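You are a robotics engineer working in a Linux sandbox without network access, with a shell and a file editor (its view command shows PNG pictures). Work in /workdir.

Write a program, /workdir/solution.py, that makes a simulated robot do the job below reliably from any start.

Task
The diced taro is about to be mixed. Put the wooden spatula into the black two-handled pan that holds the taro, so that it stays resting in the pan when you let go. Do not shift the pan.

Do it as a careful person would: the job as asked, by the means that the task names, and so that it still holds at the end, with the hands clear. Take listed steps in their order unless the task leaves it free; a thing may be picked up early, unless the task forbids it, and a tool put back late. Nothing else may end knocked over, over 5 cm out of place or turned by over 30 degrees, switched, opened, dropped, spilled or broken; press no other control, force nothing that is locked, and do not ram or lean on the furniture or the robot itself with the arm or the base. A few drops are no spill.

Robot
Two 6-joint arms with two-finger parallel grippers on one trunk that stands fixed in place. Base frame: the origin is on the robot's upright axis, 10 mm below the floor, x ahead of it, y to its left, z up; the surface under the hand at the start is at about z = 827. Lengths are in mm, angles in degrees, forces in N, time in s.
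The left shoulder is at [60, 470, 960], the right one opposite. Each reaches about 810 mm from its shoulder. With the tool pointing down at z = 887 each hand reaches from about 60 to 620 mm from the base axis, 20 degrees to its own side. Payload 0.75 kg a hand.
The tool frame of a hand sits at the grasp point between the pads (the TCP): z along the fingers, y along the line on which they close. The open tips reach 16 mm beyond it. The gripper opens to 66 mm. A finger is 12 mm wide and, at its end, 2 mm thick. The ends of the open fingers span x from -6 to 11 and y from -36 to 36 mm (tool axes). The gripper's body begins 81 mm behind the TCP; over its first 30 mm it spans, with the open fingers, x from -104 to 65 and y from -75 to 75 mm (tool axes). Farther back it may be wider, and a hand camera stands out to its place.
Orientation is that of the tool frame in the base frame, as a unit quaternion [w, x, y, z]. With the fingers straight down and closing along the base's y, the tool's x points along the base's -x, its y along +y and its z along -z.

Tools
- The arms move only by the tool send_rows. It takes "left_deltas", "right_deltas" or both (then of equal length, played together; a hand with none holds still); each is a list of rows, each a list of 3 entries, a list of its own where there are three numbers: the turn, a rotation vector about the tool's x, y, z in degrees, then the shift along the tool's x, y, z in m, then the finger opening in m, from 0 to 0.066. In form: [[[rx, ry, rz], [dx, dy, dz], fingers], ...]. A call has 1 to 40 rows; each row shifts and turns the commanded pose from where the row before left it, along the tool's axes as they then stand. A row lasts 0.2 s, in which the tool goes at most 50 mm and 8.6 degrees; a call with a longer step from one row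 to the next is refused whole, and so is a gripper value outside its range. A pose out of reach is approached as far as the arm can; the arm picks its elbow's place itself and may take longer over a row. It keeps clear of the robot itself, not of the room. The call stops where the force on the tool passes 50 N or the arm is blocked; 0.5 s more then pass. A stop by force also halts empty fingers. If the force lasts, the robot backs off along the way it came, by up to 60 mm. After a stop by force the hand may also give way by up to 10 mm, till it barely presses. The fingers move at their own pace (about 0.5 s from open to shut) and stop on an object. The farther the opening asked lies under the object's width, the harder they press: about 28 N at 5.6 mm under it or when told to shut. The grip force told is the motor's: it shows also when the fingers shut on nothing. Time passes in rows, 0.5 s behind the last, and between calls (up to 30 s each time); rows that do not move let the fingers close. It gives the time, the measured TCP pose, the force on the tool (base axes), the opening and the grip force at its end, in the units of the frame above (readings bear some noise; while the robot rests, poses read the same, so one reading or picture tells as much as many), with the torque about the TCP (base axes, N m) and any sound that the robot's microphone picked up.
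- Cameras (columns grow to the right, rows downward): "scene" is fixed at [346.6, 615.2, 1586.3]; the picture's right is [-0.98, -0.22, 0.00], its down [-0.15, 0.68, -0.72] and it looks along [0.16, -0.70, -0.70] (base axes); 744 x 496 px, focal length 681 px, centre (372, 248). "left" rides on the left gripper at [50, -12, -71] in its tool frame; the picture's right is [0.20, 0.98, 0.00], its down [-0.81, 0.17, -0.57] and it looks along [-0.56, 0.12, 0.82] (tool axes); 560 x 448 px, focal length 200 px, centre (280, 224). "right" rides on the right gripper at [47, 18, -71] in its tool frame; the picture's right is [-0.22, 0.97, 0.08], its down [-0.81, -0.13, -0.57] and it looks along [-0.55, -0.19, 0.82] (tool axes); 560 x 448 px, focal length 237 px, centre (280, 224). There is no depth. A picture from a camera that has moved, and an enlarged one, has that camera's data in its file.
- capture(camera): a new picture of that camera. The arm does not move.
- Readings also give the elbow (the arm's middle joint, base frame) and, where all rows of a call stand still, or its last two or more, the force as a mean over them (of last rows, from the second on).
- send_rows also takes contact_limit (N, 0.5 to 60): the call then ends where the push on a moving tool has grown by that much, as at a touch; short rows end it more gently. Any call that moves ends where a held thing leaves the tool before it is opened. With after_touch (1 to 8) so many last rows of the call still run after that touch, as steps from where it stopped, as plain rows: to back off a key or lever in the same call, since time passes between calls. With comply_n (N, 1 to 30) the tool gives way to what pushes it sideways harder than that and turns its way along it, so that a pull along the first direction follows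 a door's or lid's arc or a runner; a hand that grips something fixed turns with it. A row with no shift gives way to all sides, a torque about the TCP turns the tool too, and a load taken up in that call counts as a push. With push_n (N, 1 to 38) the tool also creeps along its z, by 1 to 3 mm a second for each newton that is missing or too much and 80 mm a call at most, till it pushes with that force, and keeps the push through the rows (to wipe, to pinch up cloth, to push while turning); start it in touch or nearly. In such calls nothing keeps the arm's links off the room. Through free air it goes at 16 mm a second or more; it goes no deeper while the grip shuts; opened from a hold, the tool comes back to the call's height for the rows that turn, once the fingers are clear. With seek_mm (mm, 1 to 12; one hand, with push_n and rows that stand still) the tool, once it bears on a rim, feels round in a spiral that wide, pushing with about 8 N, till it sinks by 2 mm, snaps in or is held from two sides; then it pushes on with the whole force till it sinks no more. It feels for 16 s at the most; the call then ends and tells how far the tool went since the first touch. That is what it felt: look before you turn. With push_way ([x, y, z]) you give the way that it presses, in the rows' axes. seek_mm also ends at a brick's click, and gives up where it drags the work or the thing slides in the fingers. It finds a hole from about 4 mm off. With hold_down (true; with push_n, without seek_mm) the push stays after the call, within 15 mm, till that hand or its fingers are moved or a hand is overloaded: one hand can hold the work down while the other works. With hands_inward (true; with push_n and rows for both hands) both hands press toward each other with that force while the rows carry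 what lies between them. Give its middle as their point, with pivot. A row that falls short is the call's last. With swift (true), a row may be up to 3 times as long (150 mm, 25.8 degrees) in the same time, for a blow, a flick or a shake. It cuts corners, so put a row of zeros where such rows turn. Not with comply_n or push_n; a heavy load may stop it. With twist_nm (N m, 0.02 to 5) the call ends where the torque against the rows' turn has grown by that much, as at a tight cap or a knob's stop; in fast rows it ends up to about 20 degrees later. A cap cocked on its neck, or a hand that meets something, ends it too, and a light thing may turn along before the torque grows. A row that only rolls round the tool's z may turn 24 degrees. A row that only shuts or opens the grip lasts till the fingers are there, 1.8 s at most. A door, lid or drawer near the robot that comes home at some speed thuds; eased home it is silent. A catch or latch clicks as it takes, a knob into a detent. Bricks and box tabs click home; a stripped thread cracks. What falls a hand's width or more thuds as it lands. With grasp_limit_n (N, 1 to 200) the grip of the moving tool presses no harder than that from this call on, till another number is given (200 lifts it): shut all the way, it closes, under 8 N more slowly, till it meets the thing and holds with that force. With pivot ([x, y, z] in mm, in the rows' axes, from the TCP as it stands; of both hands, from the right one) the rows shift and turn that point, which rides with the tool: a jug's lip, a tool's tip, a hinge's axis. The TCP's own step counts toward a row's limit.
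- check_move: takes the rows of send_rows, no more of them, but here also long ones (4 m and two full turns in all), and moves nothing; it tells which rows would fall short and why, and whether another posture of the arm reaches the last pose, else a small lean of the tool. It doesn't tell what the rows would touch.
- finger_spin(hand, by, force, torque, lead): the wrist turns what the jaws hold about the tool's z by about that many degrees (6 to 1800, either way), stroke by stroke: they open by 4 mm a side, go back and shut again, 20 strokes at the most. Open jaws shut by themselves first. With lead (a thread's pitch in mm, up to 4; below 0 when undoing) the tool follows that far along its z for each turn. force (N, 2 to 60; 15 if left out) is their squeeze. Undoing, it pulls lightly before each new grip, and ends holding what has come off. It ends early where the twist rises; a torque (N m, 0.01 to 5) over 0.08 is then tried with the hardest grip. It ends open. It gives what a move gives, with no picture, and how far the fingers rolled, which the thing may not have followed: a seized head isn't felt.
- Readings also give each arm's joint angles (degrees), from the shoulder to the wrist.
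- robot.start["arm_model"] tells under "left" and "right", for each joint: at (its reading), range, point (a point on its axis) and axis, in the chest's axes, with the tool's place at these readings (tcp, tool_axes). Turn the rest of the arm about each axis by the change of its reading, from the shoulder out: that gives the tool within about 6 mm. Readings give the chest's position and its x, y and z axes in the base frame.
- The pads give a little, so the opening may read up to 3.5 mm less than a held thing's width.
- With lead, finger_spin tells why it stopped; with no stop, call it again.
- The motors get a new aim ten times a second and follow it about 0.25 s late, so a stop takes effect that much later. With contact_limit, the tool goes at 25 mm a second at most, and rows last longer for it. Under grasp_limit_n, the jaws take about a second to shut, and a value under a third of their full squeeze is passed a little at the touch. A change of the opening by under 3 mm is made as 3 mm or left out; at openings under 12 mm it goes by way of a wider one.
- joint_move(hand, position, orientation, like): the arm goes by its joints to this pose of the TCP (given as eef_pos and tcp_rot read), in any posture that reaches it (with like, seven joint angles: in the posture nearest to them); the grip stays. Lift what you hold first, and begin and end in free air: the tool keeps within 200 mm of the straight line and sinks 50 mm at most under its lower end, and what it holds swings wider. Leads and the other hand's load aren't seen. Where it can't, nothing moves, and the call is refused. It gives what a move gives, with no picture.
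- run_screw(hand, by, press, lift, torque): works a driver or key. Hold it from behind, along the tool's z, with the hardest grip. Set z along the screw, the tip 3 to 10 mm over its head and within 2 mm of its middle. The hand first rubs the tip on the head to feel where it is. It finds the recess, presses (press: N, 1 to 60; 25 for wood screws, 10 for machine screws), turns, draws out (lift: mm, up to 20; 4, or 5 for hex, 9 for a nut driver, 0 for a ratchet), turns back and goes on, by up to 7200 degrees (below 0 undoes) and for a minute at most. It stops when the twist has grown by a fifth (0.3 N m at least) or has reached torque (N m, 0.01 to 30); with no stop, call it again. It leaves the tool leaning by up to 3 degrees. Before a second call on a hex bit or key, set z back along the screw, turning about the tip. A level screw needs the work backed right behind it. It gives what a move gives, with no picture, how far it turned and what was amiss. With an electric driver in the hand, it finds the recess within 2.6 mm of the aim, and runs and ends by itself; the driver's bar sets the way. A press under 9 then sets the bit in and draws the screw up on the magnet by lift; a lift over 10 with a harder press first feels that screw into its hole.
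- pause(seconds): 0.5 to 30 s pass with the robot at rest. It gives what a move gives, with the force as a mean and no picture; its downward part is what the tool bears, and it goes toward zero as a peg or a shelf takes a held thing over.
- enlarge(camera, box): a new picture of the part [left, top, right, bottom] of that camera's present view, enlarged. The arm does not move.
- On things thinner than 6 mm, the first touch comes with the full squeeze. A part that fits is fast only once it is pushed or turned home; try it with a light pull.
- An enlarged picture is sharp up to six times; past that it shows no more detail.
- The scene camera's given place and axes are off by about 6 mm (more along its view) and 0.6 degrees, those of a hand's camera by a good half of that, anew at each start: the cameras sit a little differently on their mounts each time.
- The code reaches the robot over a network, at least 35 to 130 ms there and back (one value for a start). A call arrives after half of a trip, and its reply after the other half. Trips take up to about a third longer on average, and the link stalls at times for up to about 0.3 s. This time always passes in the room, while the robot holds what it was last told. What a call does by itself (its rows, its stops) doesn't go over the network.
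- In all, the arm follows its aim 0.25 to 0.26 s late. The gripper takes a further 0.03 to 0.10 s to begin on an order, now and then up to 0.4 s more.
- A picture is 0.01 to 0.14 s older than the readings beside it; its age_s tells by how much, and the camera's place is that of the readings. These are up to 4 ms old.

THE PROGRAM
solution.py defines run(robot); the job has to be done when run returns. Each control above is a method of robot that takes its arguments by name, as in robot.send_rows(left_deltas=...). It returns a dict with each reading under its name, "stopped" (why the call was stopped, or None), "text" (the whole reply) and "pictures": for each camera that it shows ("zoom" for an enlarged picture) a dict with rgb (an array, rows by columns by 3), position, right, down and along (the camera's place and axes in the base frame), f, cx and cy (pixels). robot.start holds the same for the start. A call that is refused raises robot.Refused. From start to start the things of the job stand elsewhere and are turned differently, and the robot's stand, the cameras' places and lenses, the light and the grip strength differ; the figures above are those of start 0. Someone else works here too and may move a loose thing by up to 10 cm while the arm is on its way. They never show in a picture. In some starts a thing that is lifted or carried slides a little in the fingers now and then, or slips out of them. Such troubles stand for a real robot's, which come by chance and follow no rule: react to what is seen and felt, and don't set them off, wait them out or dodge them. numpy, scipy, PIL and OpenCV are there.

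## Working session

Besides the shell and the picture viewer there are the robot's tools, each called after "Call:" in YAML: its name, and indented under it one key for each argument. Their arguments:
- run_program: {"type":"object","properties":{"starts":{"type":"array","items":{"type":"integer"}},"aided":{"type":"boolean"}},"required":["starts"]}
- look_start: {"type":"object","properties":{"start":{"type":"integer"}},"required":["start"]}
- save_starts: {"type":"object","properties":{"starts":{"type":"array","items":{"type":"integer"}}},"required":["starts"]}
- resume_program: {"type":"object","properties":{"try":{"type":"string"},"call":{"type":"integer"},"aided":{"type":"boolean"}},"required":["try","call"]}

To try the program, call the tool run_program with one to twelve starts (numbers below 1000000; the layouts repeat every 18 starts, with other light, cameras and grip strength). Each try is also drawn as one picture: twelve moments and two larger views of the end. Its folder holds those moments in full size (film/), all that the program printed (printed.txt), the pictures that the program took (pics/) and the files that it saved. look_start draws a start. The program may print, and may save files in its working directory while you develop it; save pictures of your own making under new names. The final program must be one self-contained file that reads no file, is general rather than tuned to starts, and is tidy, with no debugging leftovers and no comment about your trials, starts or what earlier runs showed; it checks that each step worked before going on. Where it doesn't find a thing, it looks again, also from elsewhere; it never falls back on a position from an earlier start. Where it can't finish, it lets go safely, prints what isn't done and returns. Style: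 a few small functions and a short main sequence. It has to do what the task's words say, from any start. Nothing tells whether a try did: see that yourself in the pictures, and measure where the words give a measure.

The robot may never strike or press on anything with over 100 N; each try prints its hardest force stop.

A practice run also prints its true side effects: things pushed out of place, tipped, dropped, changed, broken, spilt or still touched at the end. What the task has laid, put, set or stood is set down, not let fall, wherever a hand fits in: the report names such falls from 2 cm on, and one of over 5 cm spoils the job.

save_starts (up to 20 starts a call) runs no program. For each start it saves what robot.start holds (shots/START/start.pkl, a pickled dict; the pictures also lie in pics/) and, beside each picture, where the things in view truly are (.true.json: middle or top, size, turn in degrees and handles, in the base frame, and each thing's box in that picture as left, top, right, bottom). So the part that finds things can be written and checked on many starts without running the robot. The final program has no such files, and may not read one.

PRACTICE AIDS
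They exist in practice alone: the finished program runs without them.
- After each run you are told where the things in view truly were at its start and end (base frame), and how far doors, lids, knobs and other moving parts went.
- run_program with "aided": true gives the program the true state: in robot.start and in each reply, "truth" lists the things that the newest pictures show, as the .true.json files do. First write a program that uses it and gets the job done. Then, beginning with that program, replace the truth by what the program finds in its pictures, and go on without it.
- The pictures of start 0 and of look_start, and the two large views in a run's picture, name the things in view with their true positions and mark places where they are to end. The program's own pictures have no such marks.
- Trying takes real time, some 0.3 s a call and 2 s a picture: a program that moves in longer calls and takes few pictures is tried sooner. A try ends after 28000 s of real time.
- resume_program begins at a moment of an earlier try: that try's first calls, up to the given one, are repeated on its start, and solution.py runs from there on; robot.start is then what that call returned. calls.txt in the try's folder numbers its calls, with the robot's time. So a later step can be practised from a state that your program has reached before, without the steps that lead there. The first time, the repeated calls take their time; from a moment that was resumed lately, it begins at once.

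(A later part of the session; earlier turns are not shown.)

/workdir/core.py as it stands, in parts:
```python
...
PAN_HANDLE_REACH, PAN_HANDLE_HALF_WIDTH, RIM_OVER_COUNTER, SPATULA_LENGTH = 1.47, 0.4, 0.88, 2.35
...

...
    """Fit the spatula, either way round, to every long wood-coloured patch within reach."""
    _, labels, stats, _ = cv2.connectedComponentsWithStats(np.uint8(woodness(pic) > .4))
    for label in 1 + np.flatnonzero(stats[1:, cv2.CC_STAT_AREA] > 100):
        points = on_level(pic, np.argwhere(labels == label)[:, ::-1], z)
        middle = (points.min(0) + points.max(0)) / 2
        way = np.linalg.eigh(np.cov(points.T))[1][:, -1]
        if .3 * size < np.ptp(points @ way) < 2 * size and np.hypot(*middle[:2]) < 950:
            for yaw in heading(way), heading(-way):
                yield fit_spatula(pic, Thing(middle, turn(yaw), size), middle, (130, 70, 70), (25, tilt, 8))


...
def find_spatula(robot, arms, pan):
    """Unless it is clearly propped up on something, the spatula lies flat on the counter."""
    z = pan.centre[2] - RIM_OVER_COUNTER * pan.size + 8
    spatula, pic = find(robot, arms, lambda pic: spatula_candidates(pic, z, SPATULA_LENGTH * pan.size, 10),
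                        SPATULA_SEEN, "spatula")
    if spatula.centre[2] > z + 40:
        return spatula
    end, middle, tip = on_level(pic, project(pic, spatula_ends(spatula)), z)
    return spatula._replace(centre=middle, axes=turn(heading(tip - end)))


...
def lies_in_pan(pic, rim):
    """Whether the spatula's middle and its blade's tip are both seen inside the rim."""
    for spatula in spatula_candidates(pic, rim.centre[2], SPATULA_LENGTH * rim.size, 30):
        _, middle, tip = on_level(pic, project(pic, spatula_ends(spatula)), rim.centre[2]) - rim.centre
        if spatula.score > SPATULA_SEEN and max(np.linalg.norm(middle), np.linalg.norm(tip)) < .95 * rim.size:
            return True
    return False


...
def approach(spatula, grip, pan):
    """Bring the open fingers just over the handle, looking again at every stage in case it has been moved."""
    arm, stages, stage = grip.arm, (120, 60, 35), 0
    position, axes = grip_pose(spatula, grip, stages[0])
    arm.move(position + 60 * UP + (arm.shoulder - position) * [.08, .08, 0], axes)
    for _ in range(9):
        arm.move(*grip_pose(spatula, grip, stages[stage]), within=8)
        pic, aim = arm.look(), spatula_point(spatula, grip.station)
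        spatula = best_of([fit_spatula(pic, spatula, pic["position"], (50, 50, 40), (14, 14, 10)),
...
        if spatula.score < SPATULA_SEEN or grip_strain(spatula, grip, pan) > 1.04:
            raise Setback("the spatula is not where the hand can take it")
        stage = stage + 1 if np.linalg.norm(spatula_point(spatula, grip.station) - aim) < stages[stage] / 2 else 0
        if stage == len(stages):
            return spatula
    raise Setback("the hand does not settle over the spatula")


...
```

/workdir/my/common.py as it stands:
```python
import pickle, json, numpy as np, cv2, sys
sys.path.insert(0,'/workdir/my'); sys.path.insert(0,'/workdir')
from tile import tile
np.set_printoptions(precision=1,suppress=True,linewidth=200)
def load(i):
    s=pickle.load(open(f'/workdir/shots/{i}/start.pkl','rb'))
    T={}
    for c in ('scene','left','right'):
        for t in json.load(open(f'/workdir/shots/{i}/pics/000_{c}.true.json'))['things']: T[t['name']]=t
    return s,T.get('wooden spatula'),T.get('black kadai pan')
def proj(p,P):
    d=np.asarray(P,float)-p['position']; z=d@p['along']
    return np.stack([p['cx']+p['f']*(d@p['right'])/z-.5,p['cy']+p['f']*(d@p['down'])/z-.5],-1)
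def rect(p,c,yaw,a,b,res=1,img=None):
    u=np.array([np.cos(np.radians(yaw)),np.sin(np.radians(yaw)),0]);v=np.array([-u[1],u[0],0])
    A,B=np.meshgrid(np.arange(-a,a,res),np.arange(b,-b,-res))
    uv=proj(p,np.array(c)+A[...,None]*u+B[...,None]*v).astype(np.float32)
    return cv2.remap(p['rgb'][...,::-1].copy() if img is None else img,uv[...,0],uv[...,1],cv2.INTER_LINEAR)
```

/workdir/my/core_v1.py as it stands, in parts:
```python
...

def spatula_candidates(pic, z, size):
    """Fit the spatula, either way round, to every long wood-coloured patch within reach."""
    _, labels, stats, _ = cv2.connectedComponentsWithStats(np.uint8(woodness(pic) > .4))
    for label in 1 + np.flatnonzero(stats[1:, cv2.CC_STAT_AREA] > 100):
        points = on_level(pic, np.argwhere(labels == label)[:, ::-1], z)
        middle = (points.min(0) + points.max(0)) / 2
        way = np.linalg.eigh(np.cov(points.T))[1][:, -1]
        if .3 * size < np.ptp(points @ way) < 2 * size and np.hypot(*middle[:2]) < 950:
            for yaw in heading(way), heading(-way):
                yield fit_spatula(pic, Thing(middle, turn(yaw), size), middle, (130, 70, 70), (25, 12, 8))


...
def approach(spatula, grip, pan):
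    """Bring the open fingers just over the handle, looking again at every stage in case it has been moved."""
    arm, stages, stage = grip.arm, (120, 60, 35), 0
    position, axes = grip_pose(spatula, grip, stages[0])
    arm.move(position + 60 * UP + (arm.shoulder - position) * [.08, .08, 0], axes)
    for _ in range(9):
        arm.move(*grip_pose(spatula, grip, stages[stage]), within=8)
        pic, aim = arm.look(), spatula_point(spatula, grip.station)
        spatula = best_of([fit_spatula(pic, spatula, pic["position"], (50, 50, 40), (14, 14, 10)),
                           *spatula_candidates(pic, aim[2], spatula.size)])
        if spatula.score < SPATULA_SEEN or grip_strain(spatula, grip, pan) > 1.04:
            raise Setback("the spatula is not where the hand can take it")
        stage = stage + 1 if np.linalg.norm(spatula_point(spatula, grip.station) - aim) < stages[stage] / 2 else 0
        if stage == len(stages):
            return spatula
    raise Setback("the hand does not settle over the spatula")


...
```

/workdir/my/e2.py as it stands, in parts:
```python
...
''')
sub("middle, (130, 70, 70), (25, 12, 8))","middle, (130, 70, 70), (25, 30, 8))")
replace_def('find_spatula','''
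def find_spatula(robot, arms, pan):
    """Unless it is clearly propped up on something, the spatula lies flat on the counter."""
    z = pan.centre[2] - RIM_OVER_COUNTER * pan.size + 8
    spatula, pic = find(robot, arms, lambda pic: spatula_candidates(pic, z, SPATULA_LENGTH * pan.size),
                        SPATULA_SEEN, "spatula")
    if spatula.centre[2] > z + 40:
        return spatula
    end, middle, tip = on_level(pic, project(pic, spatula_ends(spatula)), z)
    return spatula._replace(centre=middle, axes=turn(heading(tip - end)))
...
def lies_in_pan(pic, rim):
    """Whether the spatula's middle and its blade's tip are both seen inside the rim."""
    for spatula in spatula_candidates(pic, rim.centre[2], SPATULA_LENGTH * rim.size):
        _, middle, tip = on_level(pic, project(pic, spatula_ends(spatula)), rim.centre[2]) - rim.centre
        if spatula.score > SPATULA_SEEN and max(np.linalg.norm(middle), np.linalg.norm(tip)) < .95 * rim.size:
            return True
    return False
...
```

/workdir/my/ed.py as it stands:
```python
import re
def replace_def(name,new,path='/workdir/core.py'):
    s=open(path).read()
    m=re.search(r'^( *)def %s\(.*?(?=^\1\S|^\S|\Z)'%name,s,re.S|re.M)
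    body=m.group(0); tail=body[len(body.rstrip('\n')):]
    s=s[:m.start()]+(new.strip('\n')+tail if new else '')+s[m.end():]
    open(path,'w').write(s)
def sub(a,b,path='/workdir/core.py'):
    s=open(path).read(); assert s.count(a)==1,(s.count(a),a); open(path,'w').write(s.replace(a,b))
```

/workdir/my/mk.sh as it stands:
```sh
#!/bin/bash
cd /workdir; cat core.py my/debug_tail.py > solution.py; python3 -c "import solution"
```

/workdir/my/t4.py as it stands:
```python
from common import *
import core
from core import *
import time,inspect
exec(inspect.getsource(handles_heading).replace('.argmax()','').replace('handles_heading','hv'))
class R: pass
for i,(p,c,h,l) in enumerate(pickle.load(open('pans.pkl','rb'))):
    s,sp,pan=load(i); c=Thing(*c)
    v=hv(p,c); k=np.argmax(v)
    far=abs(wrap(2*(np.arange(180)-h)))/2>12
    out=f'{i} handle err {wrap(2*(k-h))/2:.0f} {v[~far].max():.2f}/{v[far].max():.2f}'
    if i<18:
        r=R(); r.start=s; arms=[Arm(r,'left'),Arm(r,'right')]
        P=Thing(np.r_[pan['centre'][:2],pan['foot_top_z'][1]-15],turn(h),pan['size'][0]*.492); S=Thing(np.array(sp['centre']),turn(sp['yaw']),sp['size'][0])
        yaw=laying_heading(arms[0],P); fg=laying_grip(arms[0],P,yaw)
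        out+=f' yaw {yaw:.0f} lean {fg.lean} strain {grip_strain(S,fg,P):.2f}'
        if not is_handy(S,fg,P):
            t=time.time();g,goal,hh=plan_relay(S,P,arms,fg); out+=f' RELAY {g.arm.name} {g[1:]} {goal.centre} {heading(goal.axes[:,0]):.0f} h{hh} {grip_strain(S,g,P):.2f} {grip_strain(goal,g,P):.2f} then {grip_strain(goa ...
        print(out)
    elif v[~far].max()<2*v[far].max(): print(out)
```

```bash
cd /workdir/my && cat > e3.py <<'EOF'
from ed import *
sub("def spatula_candidates(pic, z, size):","def spatula_candidates(pic, z, size, tilt):")
sub("(130, 70, 70), (25, 30, 8))","(130, 70, 70), (25, tilt, 8))")
sub("spatula_candidates(pic, z, SPATULA_LENGTH * pan.size),","spatula_candidates(pic, z, SPATULA_LENGTH * pan.size, 10),")
sub("SPATULA_LENGTH * rim.size):","SPATULA_LENGTH * rim.size, 30):")
sub("*spatula_candidates(pic, aim[2], spatula.size)])","*spatula_candidates(pic, aim[2], spatula.size, 30)])")
EOF
python3 e3.py; ./mk.sh; python3 t4.py 2>&1 | head -18
```

```text
0 handle err 0 0.57/0.13 yaw -41 lean 25 strain 1.52 RELAY right (0.38, 0, 180) [ 386.3 -114.2  834.1] -65 h85 0.90 0.92 then 0.88
1 handle err 0 0.74/0.25 yaw -46 lean 25 strain 1.33 RELAY right (0.38, 0, 0) [ 353.6 -103.5  848.6] -65 h85 0.93 0.91 then 0.89
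2 handle err 1 0.76/0.25 yaw -51 lean 34 strain 1.18 RELAY left (0.38, 0, 0) [404.8  32.  849. ] -65 h85 0.97 0.97 then 0.94
3 handle err 0 0.66/0.24 yaw -43 lean 25 strain 0.95
4 handle err -0 0.74/0.22 yaw -41 lean 25 strain 1.47 RELAY right (0.38, 30, 180) [388.  -43.1 839.5] -65 h85 0.89 0.91 then 0.90
5 handle err 0 0.70/0.19 yaw -46 lean 25 strain 1.52 RELAY right (0.38, 0, 180) [355.4 -98.3 839.3] -65 h85 0.82 0.91 then 0.89
6 handle err -2 0.60/0.27 yaw -53 lean 34 strain 1.08 RELAY left (0.38, 0, 0) [416.9  32.9 812.4] -65 h85 0.97 0.96 then 0.93
7 handle err -1 0.81/0.16 yaw -48 lean 37 strain 1.26 RELAY left (0.38, 0, 0) [419.  122.7 837.5] -80 h180 0.95 0.96 then 0.95
8 handle err 1 0.70/0.04 yaw -46 lean 25 strain 1.35 RELAY right (0.38, 0, 0) [ 331.  -135.4  843.5] -65 h85 0.83 0.86 then 0.89
9 handle err -0 0.83/0.22 yaw -54 lean 40 strain 1.07 RELAY left (0.38, 0, 0) [419.4 134.  833.3] -65 h85 0.92 0.94 then 0.92
10 handle err -0 0.43/0.23 yaw -54 lean 43 strain 1.07 RELAY right (0.38, 15, 180) [ 431.7 -102.1  821.9] -65 h85 0.90 0.92 then 0.88
11 handle err 1 0.78/0.14 yaw -54 lean 43 strain 0.88
12 handle err 0 0.74/0.05 yaw -51 lean 40 strain 1.46 RELAY right (0.38, 0, 0) [ 403.9 -170.1  815.4] -65 h85 0.87 0.86 then 0.89
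13 handle err -1 0.49/0.24 yaw -53 lean 43 strain 1.50 RELAY right (0.2, 30, 0) [436.1  14.6 834.6] 94 h85 0.92 0.85 then 1.48
14 handle err -0 0.71/0.14 yaw -51 lean 37 strain 1.62 RELAY right (0.38, 0, 180) [ 389.6 -114.8  848.6] -65 h85 0.94 0.93 then 0.89
15 handle err 0 0.78/0.14 yaw -45 lean 28 strain 1.00
16 handle err 1 0.65/0.22 yaw -53 lean 40 strain 1.00 RELAY right (0.38, 15, 180) [399.9 -56.1 823.4] -65 h85 0.95 0.94 then 0.95
17 handle err -1 0.68/0.20 yaw -50 lean 37 strain 1.36 RELAY right (0.38, 0, 0) [ 399.9 -149.3  828.2] -65 h85 0.89 0.88 then 0.89
```

Call:
run_program:
  starts: [1,2,3,4,6,7,8,9]
  aided: true

```text
start 1: the program ran to its end; ended at 163 s after 144 calls; force stops 0; side effects: none; picture: runs/010_start1/film.png
truly, at the start (base frame, mm): wooden spatula middle [360.0, -108.0, 849.0], turned -171.0 degrees; black kadai pan middle [661.0, 160.0, 919.0], turned -89.0 degrees; front right burner knob middle [525.0, 251.0, 857.0], turned to 0.0 degrees (shut 0.0, open 180.0); steel cup of turmeric middle [568.0, -176.0, 859.0], turned -92.0 degrees
truly, at the end (base frame, mm): wooden spatula middle [611.0, 209.0, 939.0], turned -45.0 degrees; black kadai pan middle [661.0, 160.0, 919.0], turned -89.0 degrees; front right burner knob middle [525.0, 251.0, 857.0], turned to 0.0 degrees (shut 0.0, open 180.0); back right burner knob middle [523.0, 333.0, 857.0], turned to 0.0 degrees (shut 0.0, open 180.0)
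truly, parts that move: front right burner knob turns from 0 (shut) to 180 (open) degrees: 0 at the start, 0 to 0 on the way, 0 at the end; back right burner knob turns from 0 (shut) to 180 (open) degrees: 0 at the start, 0 to 0 on the way, 0 at the end; middle burner knob turns from 0 (shut) to 180 (open) degrees: 0 at the start, 0 to 0 on the way, 0 at the end; back left burner knob turns from 0 (shut) to 180 (open) degrees: 0 at the start, 0 to 0 on the way, 0 at the end; front left burner knob turns from 0 (shut) to 180 (open) degrees: 0 at the start, 0 to 0 on the way, 0 at the end; top drawer slides from 0 (shut) to 459 (open) mm: 0 at the start, 0 to 0 on the way, 0 at the end; second drawer slides from 0 (shut) to 459 (open) mm: 0 at the start, 0 to 0 on the way, 0 at the end
The spatula rests in the pan.

start 2: the program ran to its end; ended at 154 s after 136 calls; force stops 0; side effects: none; picture: runs/010_start2/film.png
truly, at the start (base frame, mm): wooden spatula middle [394.0, 87.0, 849.0], turned -165.0 degrees; black kadai pan middle [711.0, 182.0, 918.0], turned -94.0 degrees; kitchen scale tare button middle [532.0, -600.0, 859.0], slid to -0.0 (shut 0.0, open 2.0); front right burner knob middle [583.0, 284.0, 856.0], turned to 0.0 degrees (shut 0.0, open 180.0); kitchen scale middle [616.0, -548.0, 849.0], turned -91.0 degrees
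truly, at the end (base frame, mm): wooden spatula middle [662.0, 237.0, 939.0], turned -50.0 degrees; black kadai pan middle [711.0, 182.0, 918.0], turned -94.0 degrees
truly, parts that move: kitchen scale tare button slides from 0 (shut) to 2 (open) mm: -0 at the start, -0 to -0 on the way, -0 at the end; front right burner knob turns from 0 (shut) to 180 (open) degrees: 0 at the start, 0 to 0 on the way, 0 at the end; back right burner knob turns from 0 (shut) to 180 (open) degrees: 0 at the start, 0 to 0 on the way, 0 at the end; middle burner knob turns from 0 (shut) to 180 (open) degrees: 0 at the start, 0 to 0 on the way, 0 at the end; back left burner knob turns from 0 (shut) to 180 (open) degrees: 0 at the start, 0 to 0 on the way, 0 at the end; front left burner knob turns from 0 (shut) to 180 (open) degrees: 0 at the start, 0 to 0 on the way, 0 at the end; top drawer slides from 0 (shut) to 457 (open) mm: 0 at the start, 0 to 0 on the way, 0 at the end; second drawer slides from 0 (shut) to 457 (open) mm: 0 at the start, 0 to 0 on the way, 0 at the end
The spatula rests in the pan.

start 3: the program ran to its end; ended at 81 s after 78 calls; force stops 0; side effects: none; picture: runs/010_start3/film.png
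truly, at the start (base frame, mm): wooden spatula middle [363.0, 23.0, 820.0], turned -51.0 degrees; black kadai pan middle [638.0, 189.0, 887.0], turned -86.0 degrees; front right burner knob middle [501.0, 271.0, 827.0], turned to 0.0 degrees (shut 0.0, open 180.0); steel cup of turmeric middle [556.0, -138.0, 829.0], turned -121.0 degrees; back right burner knob middle [496.0, 350.0, 827.0], turned to 0.0 degrees (shut 0.0, open 180.0); middle burner knob middle [490.0, 429.0, 827.0], turned to 0.0 degrees (shut 0.0, open 180.0)
truly, at the end (base frame, mm): wooden spatula middle [590.0, 231.0, 906.0], turned -46.0 degrees; black kadai pan middle [638.0, 189.0, 887.0], turned -86.0 degrees; front right burner knob middle [501.0, 271.0, 827.0], turned to 0.0 degrees (shut 0.0, open 180.0); back right burner knob middle [496.0, 350.0, 827.0], turned to 0.0 degrees (shut 0.0, open 180.0)
truly, parts that move: front right burner knob turns from 0 (shut) to 180 (open) degrees: 0 at the start, 0 to 0 on the way, 0 at the end; back right burner knob turns from 0 (shut) to 180 (open) degrees: 0 at the start, 0 to 0 on the way, 0 at the end; middle burner knob turns from 0 (shut) to 180 (open) degrees: 0 at the start, 0 to 0 on the way, 0 at the end; top drawer slides from 0 (shut) to 443 (open) mm: 0 at the start, 0 to 0 on the way, 0 at the end; second drawer slides from 0 (shut) to 443 (open) mm: 0 at the start, 0 to 0 on the way, 0 at the end
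The spatula rests in the pan.

start 4: the program ran to its end; ended at 155 s after 136 calls; force stops 0; side effects: none; picture: runs/010_start4/film.png
truly, at the start (base frame, mm): wooden spatula middle [463.0, -83.0, 840.0], turned 179.0 degrees; black kadai pan middle [693.0, 181.0, 909.0], turned -84.0 degrees; front right burner knob middle [550.0, 259.0, 847.0], turned to 0.0 degrees (shut 0.0, open 180.0); back right burner knob middle [541.0, 340.0, 847.0], turned to 0.0 degrees (shut 0.0, open 180.0)
truly, at the end (base frame, mm): wooden spatula middle [655.0, 237.0, 926.0], turned -25.0 degrees; black kadai pan middle [693.0, 181.0, 909.0], turned -84.0 degrees
truly, parts that move: front right burner knob turns from 0 (shut) to 180 (open) degrees: 0 at the start, 0 to 0 on the way, 0 at the end; back right burner knob turns from 0 (shut) to 180 (open) degrees: 0 at the start, 0 to 0 on the way, 0 at the end; middle burner knob turns from 0 (shut) to 180 (open) degrees: 0 at the start, 0 to 0 on the way, 0 at the end; back left burner knob turns from 0 (shut) to 180 (open) degrees: 0 at the start, 0 to 0 on the way, 0 at the end; front left burner knob turns from 0 (shut) to 180 (open) degrees: 0 at the start, 0 to 0 on the way, 0 at the end; top drawer slides from 0 (shut) to 455 (open) mm: 0 at the start, 0 to 0 on the way, 0 at the end; second drawer slides from 0 (shut) to 455 (open) mm: 0 at the start, 0 to 0 on the way, 0 at the end
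The spatula rests in the pan.

start 6: the program ran to its end; ended at 176 s after 159 calls; force stops 0; side effects: none; picture: runs/010_start6/film.png
truly, at the start (base frame, mm): wooden spatula middle [384.0, 79.0, 813.0], turned -120.0 degrees; black kadai pan middle [711.0, 177.0, 879.0], turned -96.0 degrees; steel cup of turmeric middle [573.0, -146.0, 822.0], turned -88.0 degrees; front right burner knob middle [592.0, 280.0, 820.0], turned to 0.0 degrees (shut 0.0, open 180.0)
truly, at the end (base frame, mm): wooden spatula middle [669.0, 227.0, 898.0], turned -53.0 degrees; black kadai pan middle [711.0, 177.0, 879.0], turned -96.0 degrees
truly, parts that move: front right burner knob turns from 0 (shut) to 180 (open) degrees: 0 at the start, 0 to 0 on the way, 0 at the end; back right burner knob turns from 0 (shut) to 180 (open) degrees: 0 at the start, 0 to 0 on the way, 0 at the end; middle burner knob turns from 0 (shut) to 180 (open) degrees: 0 at the start, 0 to 0 on the way, 0 at the end; back left burner knob turns from 0 (shut) to 180 (open) degrees: 0 at the start, 0 to 0 on the way, 0 at the end; front left burner knob turns from 0 (shut) to 180 (open) degrees: 0 at the start, 0 to 0 on the way, 0 at the end; top drawer slides from 0 (shut) to 439 (open) mm: 0 at the start, 0 to 0 on the way, 0 at the end; second drawer slides from 0 (shut) to 439 (open) mm: 0 at the start, 0 to 0 on the way, 0 at the end; third drawer slides from 0 (shut) to 439 (open) mm: 0 at the start, 0 to 0 on the way, 0 at the end
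Setback: the spatula slipped out of the fingers
The spatula rests in the pan.

start 7: the program ran to its end; ended at 150 s after 138 calls; force stops 0; side effects: none; picture: runs/010_start7/film.png
truly, at the start (base frame, mm): wooden spatula middle [342.0, 89.0, 838.0], turned 91.0 degrees; black kadai pan middle [724.0, 160.0, 907.0], turned -91.0 degrees; front right burner knob middle [592.0, 256.0, 845.0], turned to 0.0 degrees (shut 0.0, open 180.0); back right burner knob middle [594.0, 338.0, 845.0], turned to 0.0 degrees (shut 0.0, open 180.0); kitchen scale tare button middle [581.0, -626.0, 848.0], slid to -0.0 (shut 0.0, open 2.0); steel spoon rest middle [601.0, -398.0, 839.0], turned 5.0 degrees
truly, at the end (base frame, mm): wooden spatula middle [680.0, 218.0, 928.0], turned -53.0 degrees; black kadai pan middle [724.0, 160.0, 907.0], turned -91.0 degrees
truly, parts that move: front right burner knob turns from 0 (shut) to 180 (open) degrees: 0 at the start, 0 to 0 on the way, 0 at the end; back right burner knob turns from 0 (shut) to 180 (open) degrees: 0 at the start, 0 to 0 on the way, 0 at the end; kitchen scale tare button slides from 0 (shut) to 2 (open) mm: -0 at the start, -0 to -0 on the way, -0 at the end; middle burner knob turns from 0 (shut) to 180 (open) degrees: 0 at the start, 0 to 0 on the way, 0 at the end; back left burner knob turns from 0 (shut) to 180 (open) degrees: 0 at the start, 0 to 0 on the way, 0 at the end; front left burner knob turns from 0 (shut) to 180 (open) degrees: 0 at the start, 0 to 0 on the way, 0 at the end; top drawer slides from 0 (shut) to 456 (open) mm: 0 at the start, 0 to 0 on the way, 0 at the end; second drawer slides from 0 (shut) to 456 (open) mm: 0 at the start, 0 to 0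 on the way, 0 at the end
The spatula rests in the pan.

start 8: the program ran to its end; ended at 146 s after 141 calls; force stops 0; side effects: none; picture: runs/010_start8/film.png
truly, at the start (base frame, mm): wooden spatula middle [306.0, -86.0, 845.0], turned 63.0 degrees; black kadai pan middle [636.0, 126.0, 913.0], turned -89.0 degrees; front right burner knob middle [500.0, 216.0, 851.0], turned to 0.0 degrees (shut 0.0, open 180.0); back right burner knob middle [498.0, 297.0, 851.0], turned to 0.0 degrees (shut 0.0, open 180.0)
truly, at the end (base frame, mm): wooden spatula middle [590.0, 173.0, 932.0], turned -43.0 degrees; black kadai pan middle [636.0, 126.0, 913.0], turned -89.0 degrees; back right burner knob middle [498.0, 297.0, 851.0], turned to 0.0 degrees (shut 0.0, open 180.0); front right burner knob middle [500.0, 216.0, 851.0], turned to 0.0 degrees (shut 0.0, open 180.0); middle burner knob middle [496.0, 379.0, 851.0], turned to 0.0 degrees (shut 0.0, open 180.0)
truly, parts that move: front right burner knob turns from 0 (shut) to 180 (open) degrees: 0 at the start, 0 to 0 on the way, 0 at the end; back right burner knob turns from 0 (shut) to 180 (open) degrees: 0 at the start, 0 to 0 on the way, 0 at the end; middle burner knob turns from 0 (shut) to 180 (open) degrees: 0 at the start, 0 to 0 on the way, 0 at the end; back left burner knob turns from 0 (shut) to 180 (open) degrees: 0 at the start, 0 to 0 on the way, 0 at the end; front left burner knob turns from 0 (shut) to 180 (open) degrees: 0 at the start, 0 to 0 on the way, 0 at the end; top drawer slides from 0 (shut) to 455 (open) mm: 0 at the start, 0 to 0 on the way, 0 at the end; second drawer slides from 0 (shut) to 455 (open) mm: 0 at the start, 0 to 0 on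 the way, 0 at the end
The spatula rests in the pan.

start 9: the program ran to its end; ended at 287 s after 268 calls; force stops 1, the hardest at 64 N; side effects: none; picture: runs/010_start9/film.png
truly, at the start (base frame, mm): wooden spatula middle [358.0, 53.0, 834.0], turned -124.0 degrees; black kadai pan middle [722.0, 171.0, 902.0], turned -97.0 degrees; steel cup of turmeric middle [555.0, -168.0, 843.0], turned -118.0 degrees; front right burner knob middle [601.0, 278.0, 841.0], turned to 0.0 degrees (shut 0.0, open 180.0)
truly, at the end (base frame, mm): wooden spatula middle [681.0, 230.0, 922.0], turned -58.0 degrees; black kadai pan middle [722.0, 171.0, 902.0], turned -97.0 degrees
truly, parts that move: front right burner knob turns from 0 (shut) to 180 (open) degrees: 0 at the start, 0 to 0 on the way, 0 at the end; back right burner knob turns from 0 (shut) to 180 (open) degrees: 0 at the start, 0 to 0 on the way, 0 at the end; middle burner knob turns from 0 (shut) to 180 (open) degrees: 0 at the start, 0 to 0 on the way, 0 at the end; front left burner knob turns from 0 (shut) to 180 (open) degrees: 0 at the start, 0 to 0 on the way, 0 at the end; top drawer slides from 0 (shut) to 451 (open) mm: 0 at the start, 0 to 0 on the way, 0 at the end; second drawer slides from 0 (shut) to 451 (open) mm: 0 at the start, 0 to 0 on the way, 0 at the end; third drawer slides from 0 (shut) to 451 (open) mm: 0 at the start, 0 to 0 on the way, 0 at the end; oven door turns from 0 (shut) to 88 (open) degrees: -0 at the start, -0 to -0 on the way, -0 at the end
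Setback: stopped in row 1 (left hand): the force on the tool passed its limit at 64 N (the readings are from after the stop); the commanded pose is now the measured one
The spatula rests in the pan.
```

```bash
cd /workdir && grep -v '^ *[0-9.]* *\. ' runs/010_start9/log.txt | grep -v 'fit_' | cut -c1-200; grep -B22 -A4 'RAISED' runs/010_start9/log.txt | cut -c1-200
```

```text
  11.3 measure_pan -> (<[723.8 180.2 934.5] ypr[166.   0.   0.] L124 s0.00>, left, -54.00, rv[-1.8  1.6  0. ], pic) | S[358  53 834] y-124.0 t0 f825.0 P[722 171 902] y-97.0 t0 cpu1.9
  15.1 lies_in_pan -> False | S[358  53 834] y-124.0 t0 f825.0 P[722 171 902] y-97.0 t0 cpu0.2
  15.1 lies_in_pan -> False | S[358  53 834] y-124.0 t0 f825.0 P[722 171 902] y-97.0 t0 cpu0.0
  15.1 lies_in_pan -> False | S[358  53 834] y-124.0 t0 f825.0 P[722 171 902] y-97.0 t0 cpu0.0
  15.1 find_spatula -> <[350.3  53.3 833.8] ypr[-123.9    0.     0. ] L290 s0.76> | S[358  53 834] y-124.0 t0 f825.0 P[722 171 902] y-97.0 t0 cpu0.2
  15.1 plan_relay -> ((left, 0.38, 0, 0), <[421.1 143.1 833.8] ypr[-65.   0.   0.] L290 s0.00>, 85) | S[358  53 834] y-124.0 t0 f825.0 P[722 171 902] y-97.0 t0 cpu0.4
  23.2 approach -> <[360.6  57.3 833.4] ypr[-121.7   -1.5    0.1] L290 s0.57> | S[358  53 834] y-124.0 t0 f825.0 P[722 171 902] y-97.0 t0 cpu1.0
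  41.2 pick_up -> None | S[353  59 850] y-123.0 t1 f840.0 P[722 171 902] y-97.0 t0 cpu1.0
  69.4 set_down -> None | S[423 136 834] y-66.0 t0 f825.0 P[722 171 902] y-97.0 t0 cpu0.1
  80.5 measure_pan -> (<[724.2 179.6 933.8] ypr[166.   0.   0.] L124 s0.00>, left, -54.00, rv[-1.9  1.5  0. ], pic) | S[423 136 834] y-66.0 t0 f825.0 P[722 171 902] y-97.0 t0 cpu1.9
  85.1 lies_in_pan -> False | S[423 136 834] y-66.0 t0 f825.0 P[722 171 902] y-97.0 t0 cpu0.2
  85.1 lies_in_pan -> False | S[423 136 834] y-66.0 t0 f825.0 P[722 171 902] y-97.0 t0 cpu0.0
  85.1 lies_in_pan -> False | S[423 136 834] y-66.0 t0 f825.0 P[722 171 902] y-97.0 t0 cpu0.0
  85.1 find_spatula -> <[414.7 136.  833. ] ypr[-65.3   0.    0. ] L291 s0.73> | S[423 136 834] y-66.0 t0 f825.0 P[722 171 902] y-97.0 t0 cpu0.2
  96.8 approach -> <[403.4 237.8 837.9] ypr[-63.4  -0.6  -1.7] L291 s0.74> | S[398 229 834] y-66.0 t0 f825.0 P[722 171 902] y-97.0 t0 cpu3.5
 113.2 pick_up RAISED stopped in row 1 (left hand): the force on the tool passed its limit at 64 N (the readings are from after the stop); the commanded pose is now the measured one
 141.9 set_down -> None | S[324   8 832] y-124.0 t12 f815.0 P[722 171 902] y-97.0 t0 cpu0.1
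 154.4 measure_pan -> (<[723.9 180.1 934.2] ypr[166.   0.   0.] L124 s0.00>, left, -54.00, rv[-2.   1.5  0. ], pic) | S[324   8 832] y-124.0 t12 f815.0 P[722 171 902] y-97.0 t0 cpu2.1
 158.2 lies_in_pan -> False | S[324   8 832] y-124.0 t12 f815.0 P[722 171 902] y-97.0 t0 cpu0.2
 158.2 lies_in_pan -> False | S[324   8 832] y-124.0 t12 f815.0 P[722 171 902] y-97.0 t0 cpu0.0
 158.2 lies_in_pan -> False | S[324   8 832] y-124.0 t12 f815.0 P[722 171 902] y-97.0 t0 cpu0.0
 158.2 find_spatula -> <[314.8   7.  833.4] ypr[-124.3    0.     0. ] L290 s0.72> | S[324   8 832] y-124.0 t12 f815.0 P[722 171 902] y-97.0 t0 cpu0.2
 158.2 plan_relay -> ((left, 0.38, 15, 0), <[421.1  31.8 833.4] ypr[-65.   0.   0.] L290 s0.00>, 85) | S[324   8 832] y-124.0 t12 f815.0 P[722 171 902] y-97.0 t0 cpu0.4
 167.1 approach -> <[326.    9.2 833.2] ypr[-122.2    0.2   12.2] L290 s0.59> | S[324   8 832] y-124.0 t12 f815.0 P[722 171 902] y-97.0 t0 cpu1.0
 184.2 pick_up -> None | S[318  13 850] y-123.0 t12 f830.0 P[722 171 902] y-97.0 t0 cpu1.0
 209.8 set_down -> None | S[422  31 834] y-67.0 t0 f825.0 P[722 171 902] y-97.0 t0 cpu0.1
 221.1 measure_pan -> (<[724.  179.9 935. ] ypr[166.   0.   0.] L124 s0.00>, left, -54.00, rv[-1.7  1.5  0. ], pic) | S[422  31 834] y-67.0 t0 f825.0 P[722 171 902] y-97.0 t0 cpu2.1
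 224.9 lies_in_pan -> False | S[422  31 834] y-67.0 t0 f825.0 P[722 171 902] y-97.0 t0 cpu0.2
 224.9 lies_in_pan -> False | S[422  31 834] y-67.0 t0 f825.0 P[722 171 902] y-97.0 t0 cpu0.0
 224.9 lies_in_pan -> False | S[422  31 834] y-67.0 t0 f825.0 P[722 171 902] y-97.0 t0 cpu0.0
 224.9 find_spatula -> <[415.1  30.6 834.3] ypr[-65.9   0.    0. ] L290 s0.64> | S[422  31 834] y-67.0 t0 f825.0 P[722 171 902] y-97.0 t0 cpu0.2
 231.7 approach -> <[427.1  40.5 834.8] ypr[-64.4  -0.1  -2. ] L290 s0.74> | S[422  31 834] y-67.0 t0 f825.0 P[722 171 902] y-97.0 t0 cpu1.4
 246.8 pick_up -> None | S[419  38 855] y-66.0 t1 f845.0 P[722 171 902] y-97.0 t0 cpu1.4
 248.4 see_held -> <[-63.3   1.7  64.3] ypr[179.  -38.6 178.2] L290 s0.00> | S[ 420   40 1022] y-66.0 t1 f1013.0 P[722 171 902] y-97.0 t0 cpu0.1
 251.8 see_held -> <[-61.4   1.2  65.4] ypr[179.5 -38.1 178.5] L290 s0.00> | S[ 684  229 1021] y-56.0 t1 f1012.0 P[722 171 902] y-97.0 t0 cpu0.1
 253.8 see_held -> <[-63.4   0.7  63.7] ypr[179.3 -39.1 179.3] L290 s0.00> | S[686 234 974] y-56.0 t18 f922.0 P[722 171 902] y-97.0 t0 cpu0.1
 270.7 lay_in_pan -> None | S[681 230 922] y-58.0 t14 f879.0 P[722 171 902] y-97.0 t0 cpu0.7
 282.1 measure_pan -> (<[724.2 180.3 934.8] ypr[166.   0.   0.] L124 s0.00>, left, -54.00, rv[-1.8  1.6  0. ], pic) | S[681 230 922] y-58.0 t14 f879.0 P[722 171 902] y-97.0 t0 cpu2.1
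 286.7 lies_in_pan -> True | S[681 230 922] y-58.0 t14 f879.0 P[722 171 902] y-97.0 t0 cpu0.2
  96.8    fit_spatula <[382.1 266.3 857.9] ypr[119.3  -6.   -0.5] L291 s0.40>
  96.8    fit_spatula <[403.4 237.8 837.8] ypr[-63.4  -0.6  -1.1] L291 s0.74>
  96.8 approach -> <[403.4 237.8 837.9] ypr[-63.4  -0.6  -1.7] L291 s0.74> | S[398 229 834] y-66.0 t0 f825.0 P[722 171 902] y-97.0 t0 cpu3.5
  98.8    . l 3 [355.3 324.8 860.2] F [-9.6  4.   4.7] w 51.4 j [   1  143   72   33 -117] S[398 229 834] y-66.0 t0 f825.0 P[722 171 902] y-97.0 t0  
  99.5    . l 1 [362.4 324.1 864.4] F [-10.3  -1.6   1.8] w 51.4 j [   1  141   72   33 -117] S[398 229 834] y-66.0 t0 f825.0 P[722 171 902] y-97.0 t0  
 100.3    . l 1 [362.9 323.9 864.1] F [-7.1  0.1  4.3] w 51.4 j [   1  141   72   33 -118] S[398 229 834] y-66.0 t0 f825.0 P[722 171 902] y-97.0 t0  
 101.1    . l 1 [362.9 323.4 862.5] F [-8.1  0.7  4.2] w 51.4 j [   2  141   73   33 -118] S[398 229 834] y-66.0 t0 f825.0 P[722 171 902] y-97.0 t0  
 101.9    . l 1 [363.4 323.  861.5] F [-3.1  1.2  5. ] w 51.4 j [   2  141   73   33 -119] S[398 229 834] y-66.0 t0 f825.0 P[722 171 902] y-97.0 t0  
 102.7    . l 1 [363.6 322.8 860.5] F [-3.4  0.9  4.7] w 51.4 j [   2  141   74   33 -120] S[398 229 834] y-66.0 t0 f825.0 P[722 171 902] y-97.0 t0  
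 103.4    . l 1 [364.8 322.7 860.3] F [1.8 0.5 6.5] w 51.4 j [   2  141   74   33 -121] S[398 229 834] y-66.0 t0 f825.0 P[722 171 902] y-97.0 t0  
 104.2    . l 1 [365.1 322.8 857. ] F [-1.   0.6  5.9] w 51.4 j [   3  141   75   33 -122] S[398 229 834] y-66.0 t0 f825.0 P[722 171 902] y-97.0 t0  
 105.0    . l 1 [365.1 322.7 856.2] F [2.4 0.1 6.1] w 51.4 j [   3  141   76   33 -122] S[398 229 834] y-66.0 t0 f825.0 P[722 171 902] y-97.0 t0  
 105.8    . l 1 [365.5 323.  853.6] F [-0.5  2.   5.9] w 51.4 j [   4  141   77   33 -123] S[398 229 834] y-66.0 t0 f825.0 P[722 171 902] y-97.0 t0  
 106.6    . l 1 [366.1 322.8 851.8] F [2.4 1.3 7. ] w 51.4 j [   4  141   78   33 -124] S[398 229 834] y-66.0 t0 f825.0 P[722 171 902] y-97.0 t0  
 107.4    . l 1 [366.4 322.8 849.8] F [1.4 1.4 6.5] w 51.4 j [   5  141   78   33 -125] S[398 229 834] y-66.0 t0 f825.0 P[722 171 902] y-97.0 t0  
 108.1    . l 1 [366.6 322.5 848.3] F [1.9 1.  6.1] w 51.4 j [   5  141   79   33 -126] S[398 229 834] y-66.0 t0 f825.0 P[722 171 902] y-97.0 t0  
 109.1    . l 1 [366.7 322.7 846.8] F [2.4 0.3 8.2] w 51.4 j [   5  142   80   33 -127] S[398 229 834] y-66.0 t0 f825.0 P[722 171 902] y-97.0 t0  
 109.9    . l 1 [367.1 322.9 846.8] F [-7.6  5.8 17.9] w 52.1 j [   5  142   80   33 -128] S[398 229 834] y-66.0 t0 f825.0 P[722 171 902] y-97.0 t0  
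 110.7    . l 1 [367.4 323.1 846.8] F [-9.7  7.9 22.1] w 52.5 j [   5  142   81   33 -128] S[398 229 834] y-66.0 t0 f825.0 P[722 171 902] y-97.0 t0  
 111.5    . l 1 [367.4 323.2 846.9] F [-11.9   8.5  25.9] w 52.5 j [   5  142   81   33 -129] S[398 229 834] y-66.0 t0 f825.0 P[722 171 902] y-97.0 t0  
 112.2    . l 1 [367.  323.3 846.6] F [-8.9  2.5 13.9] w 51.8 j [   6  142   81   33 -128] S[398 229 834] y-66.0 t0 f825.0 P[722 171 902] y-97.0 t0  
 113.2    . l 2 [356.6 317.  846.3] F [-2.6  0.7  0.4] w 24.8 j [   5  142   80   34 -127] S[390 223 834] y-68.0 t0 f825.0 P[722 171 902] y-97.0 t0 stopped in row 1 (left hand): the force on the tool 
 113.2 pick_up RAISED stopped in row 1 (left hand): the force on the tool passed its limit at 64 N (the readings are from after the stop); the commanded pose is now the measured one
 115.0    . l 6 [ 358.6  317.9 1029.5] F [ 2.9 -0.7 -9.3] w 21.3 j [-18 124  41  58 -74] S[ 396  227 1009] y-67.0 t4 f990.0 P[722 171 902] y-97.0 t0  stops so far: 1, the hardest at 64 N
 116.9    . l 7 [ 370.1   91.8 1049.6] F [-8.7 11.  -4.4] w 21.3 j [  2  98  19  42 -30] S[ 407   -1 1033] y-67.0 t4 f1015.0 P[722 171 902] y-97.0 t0  stops so far: 1, the hardest at 64 N
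 120.1    . l 12 [ 380.8   83.5 1045.9] F [-11.3  14.5  -8.2] w 21.3 j [ 31  46   0 101 -70] S[349  30 965] y-122.0 t48 f851.0 P[722 171 902] y-97.0 t0  stops so far: 1, the hardest at 64 N
 123.1    . l 12 [377.4  85.9 875.4] F [ 2.1 -2.6  6. ] w 21.3 j [ 33  75   0  70 -71] S[326   8 853] y-124.0 t8 f824.0 P[722 171 902] y-97.0 t0  stops so far: 1, the hardest at 64 N
```

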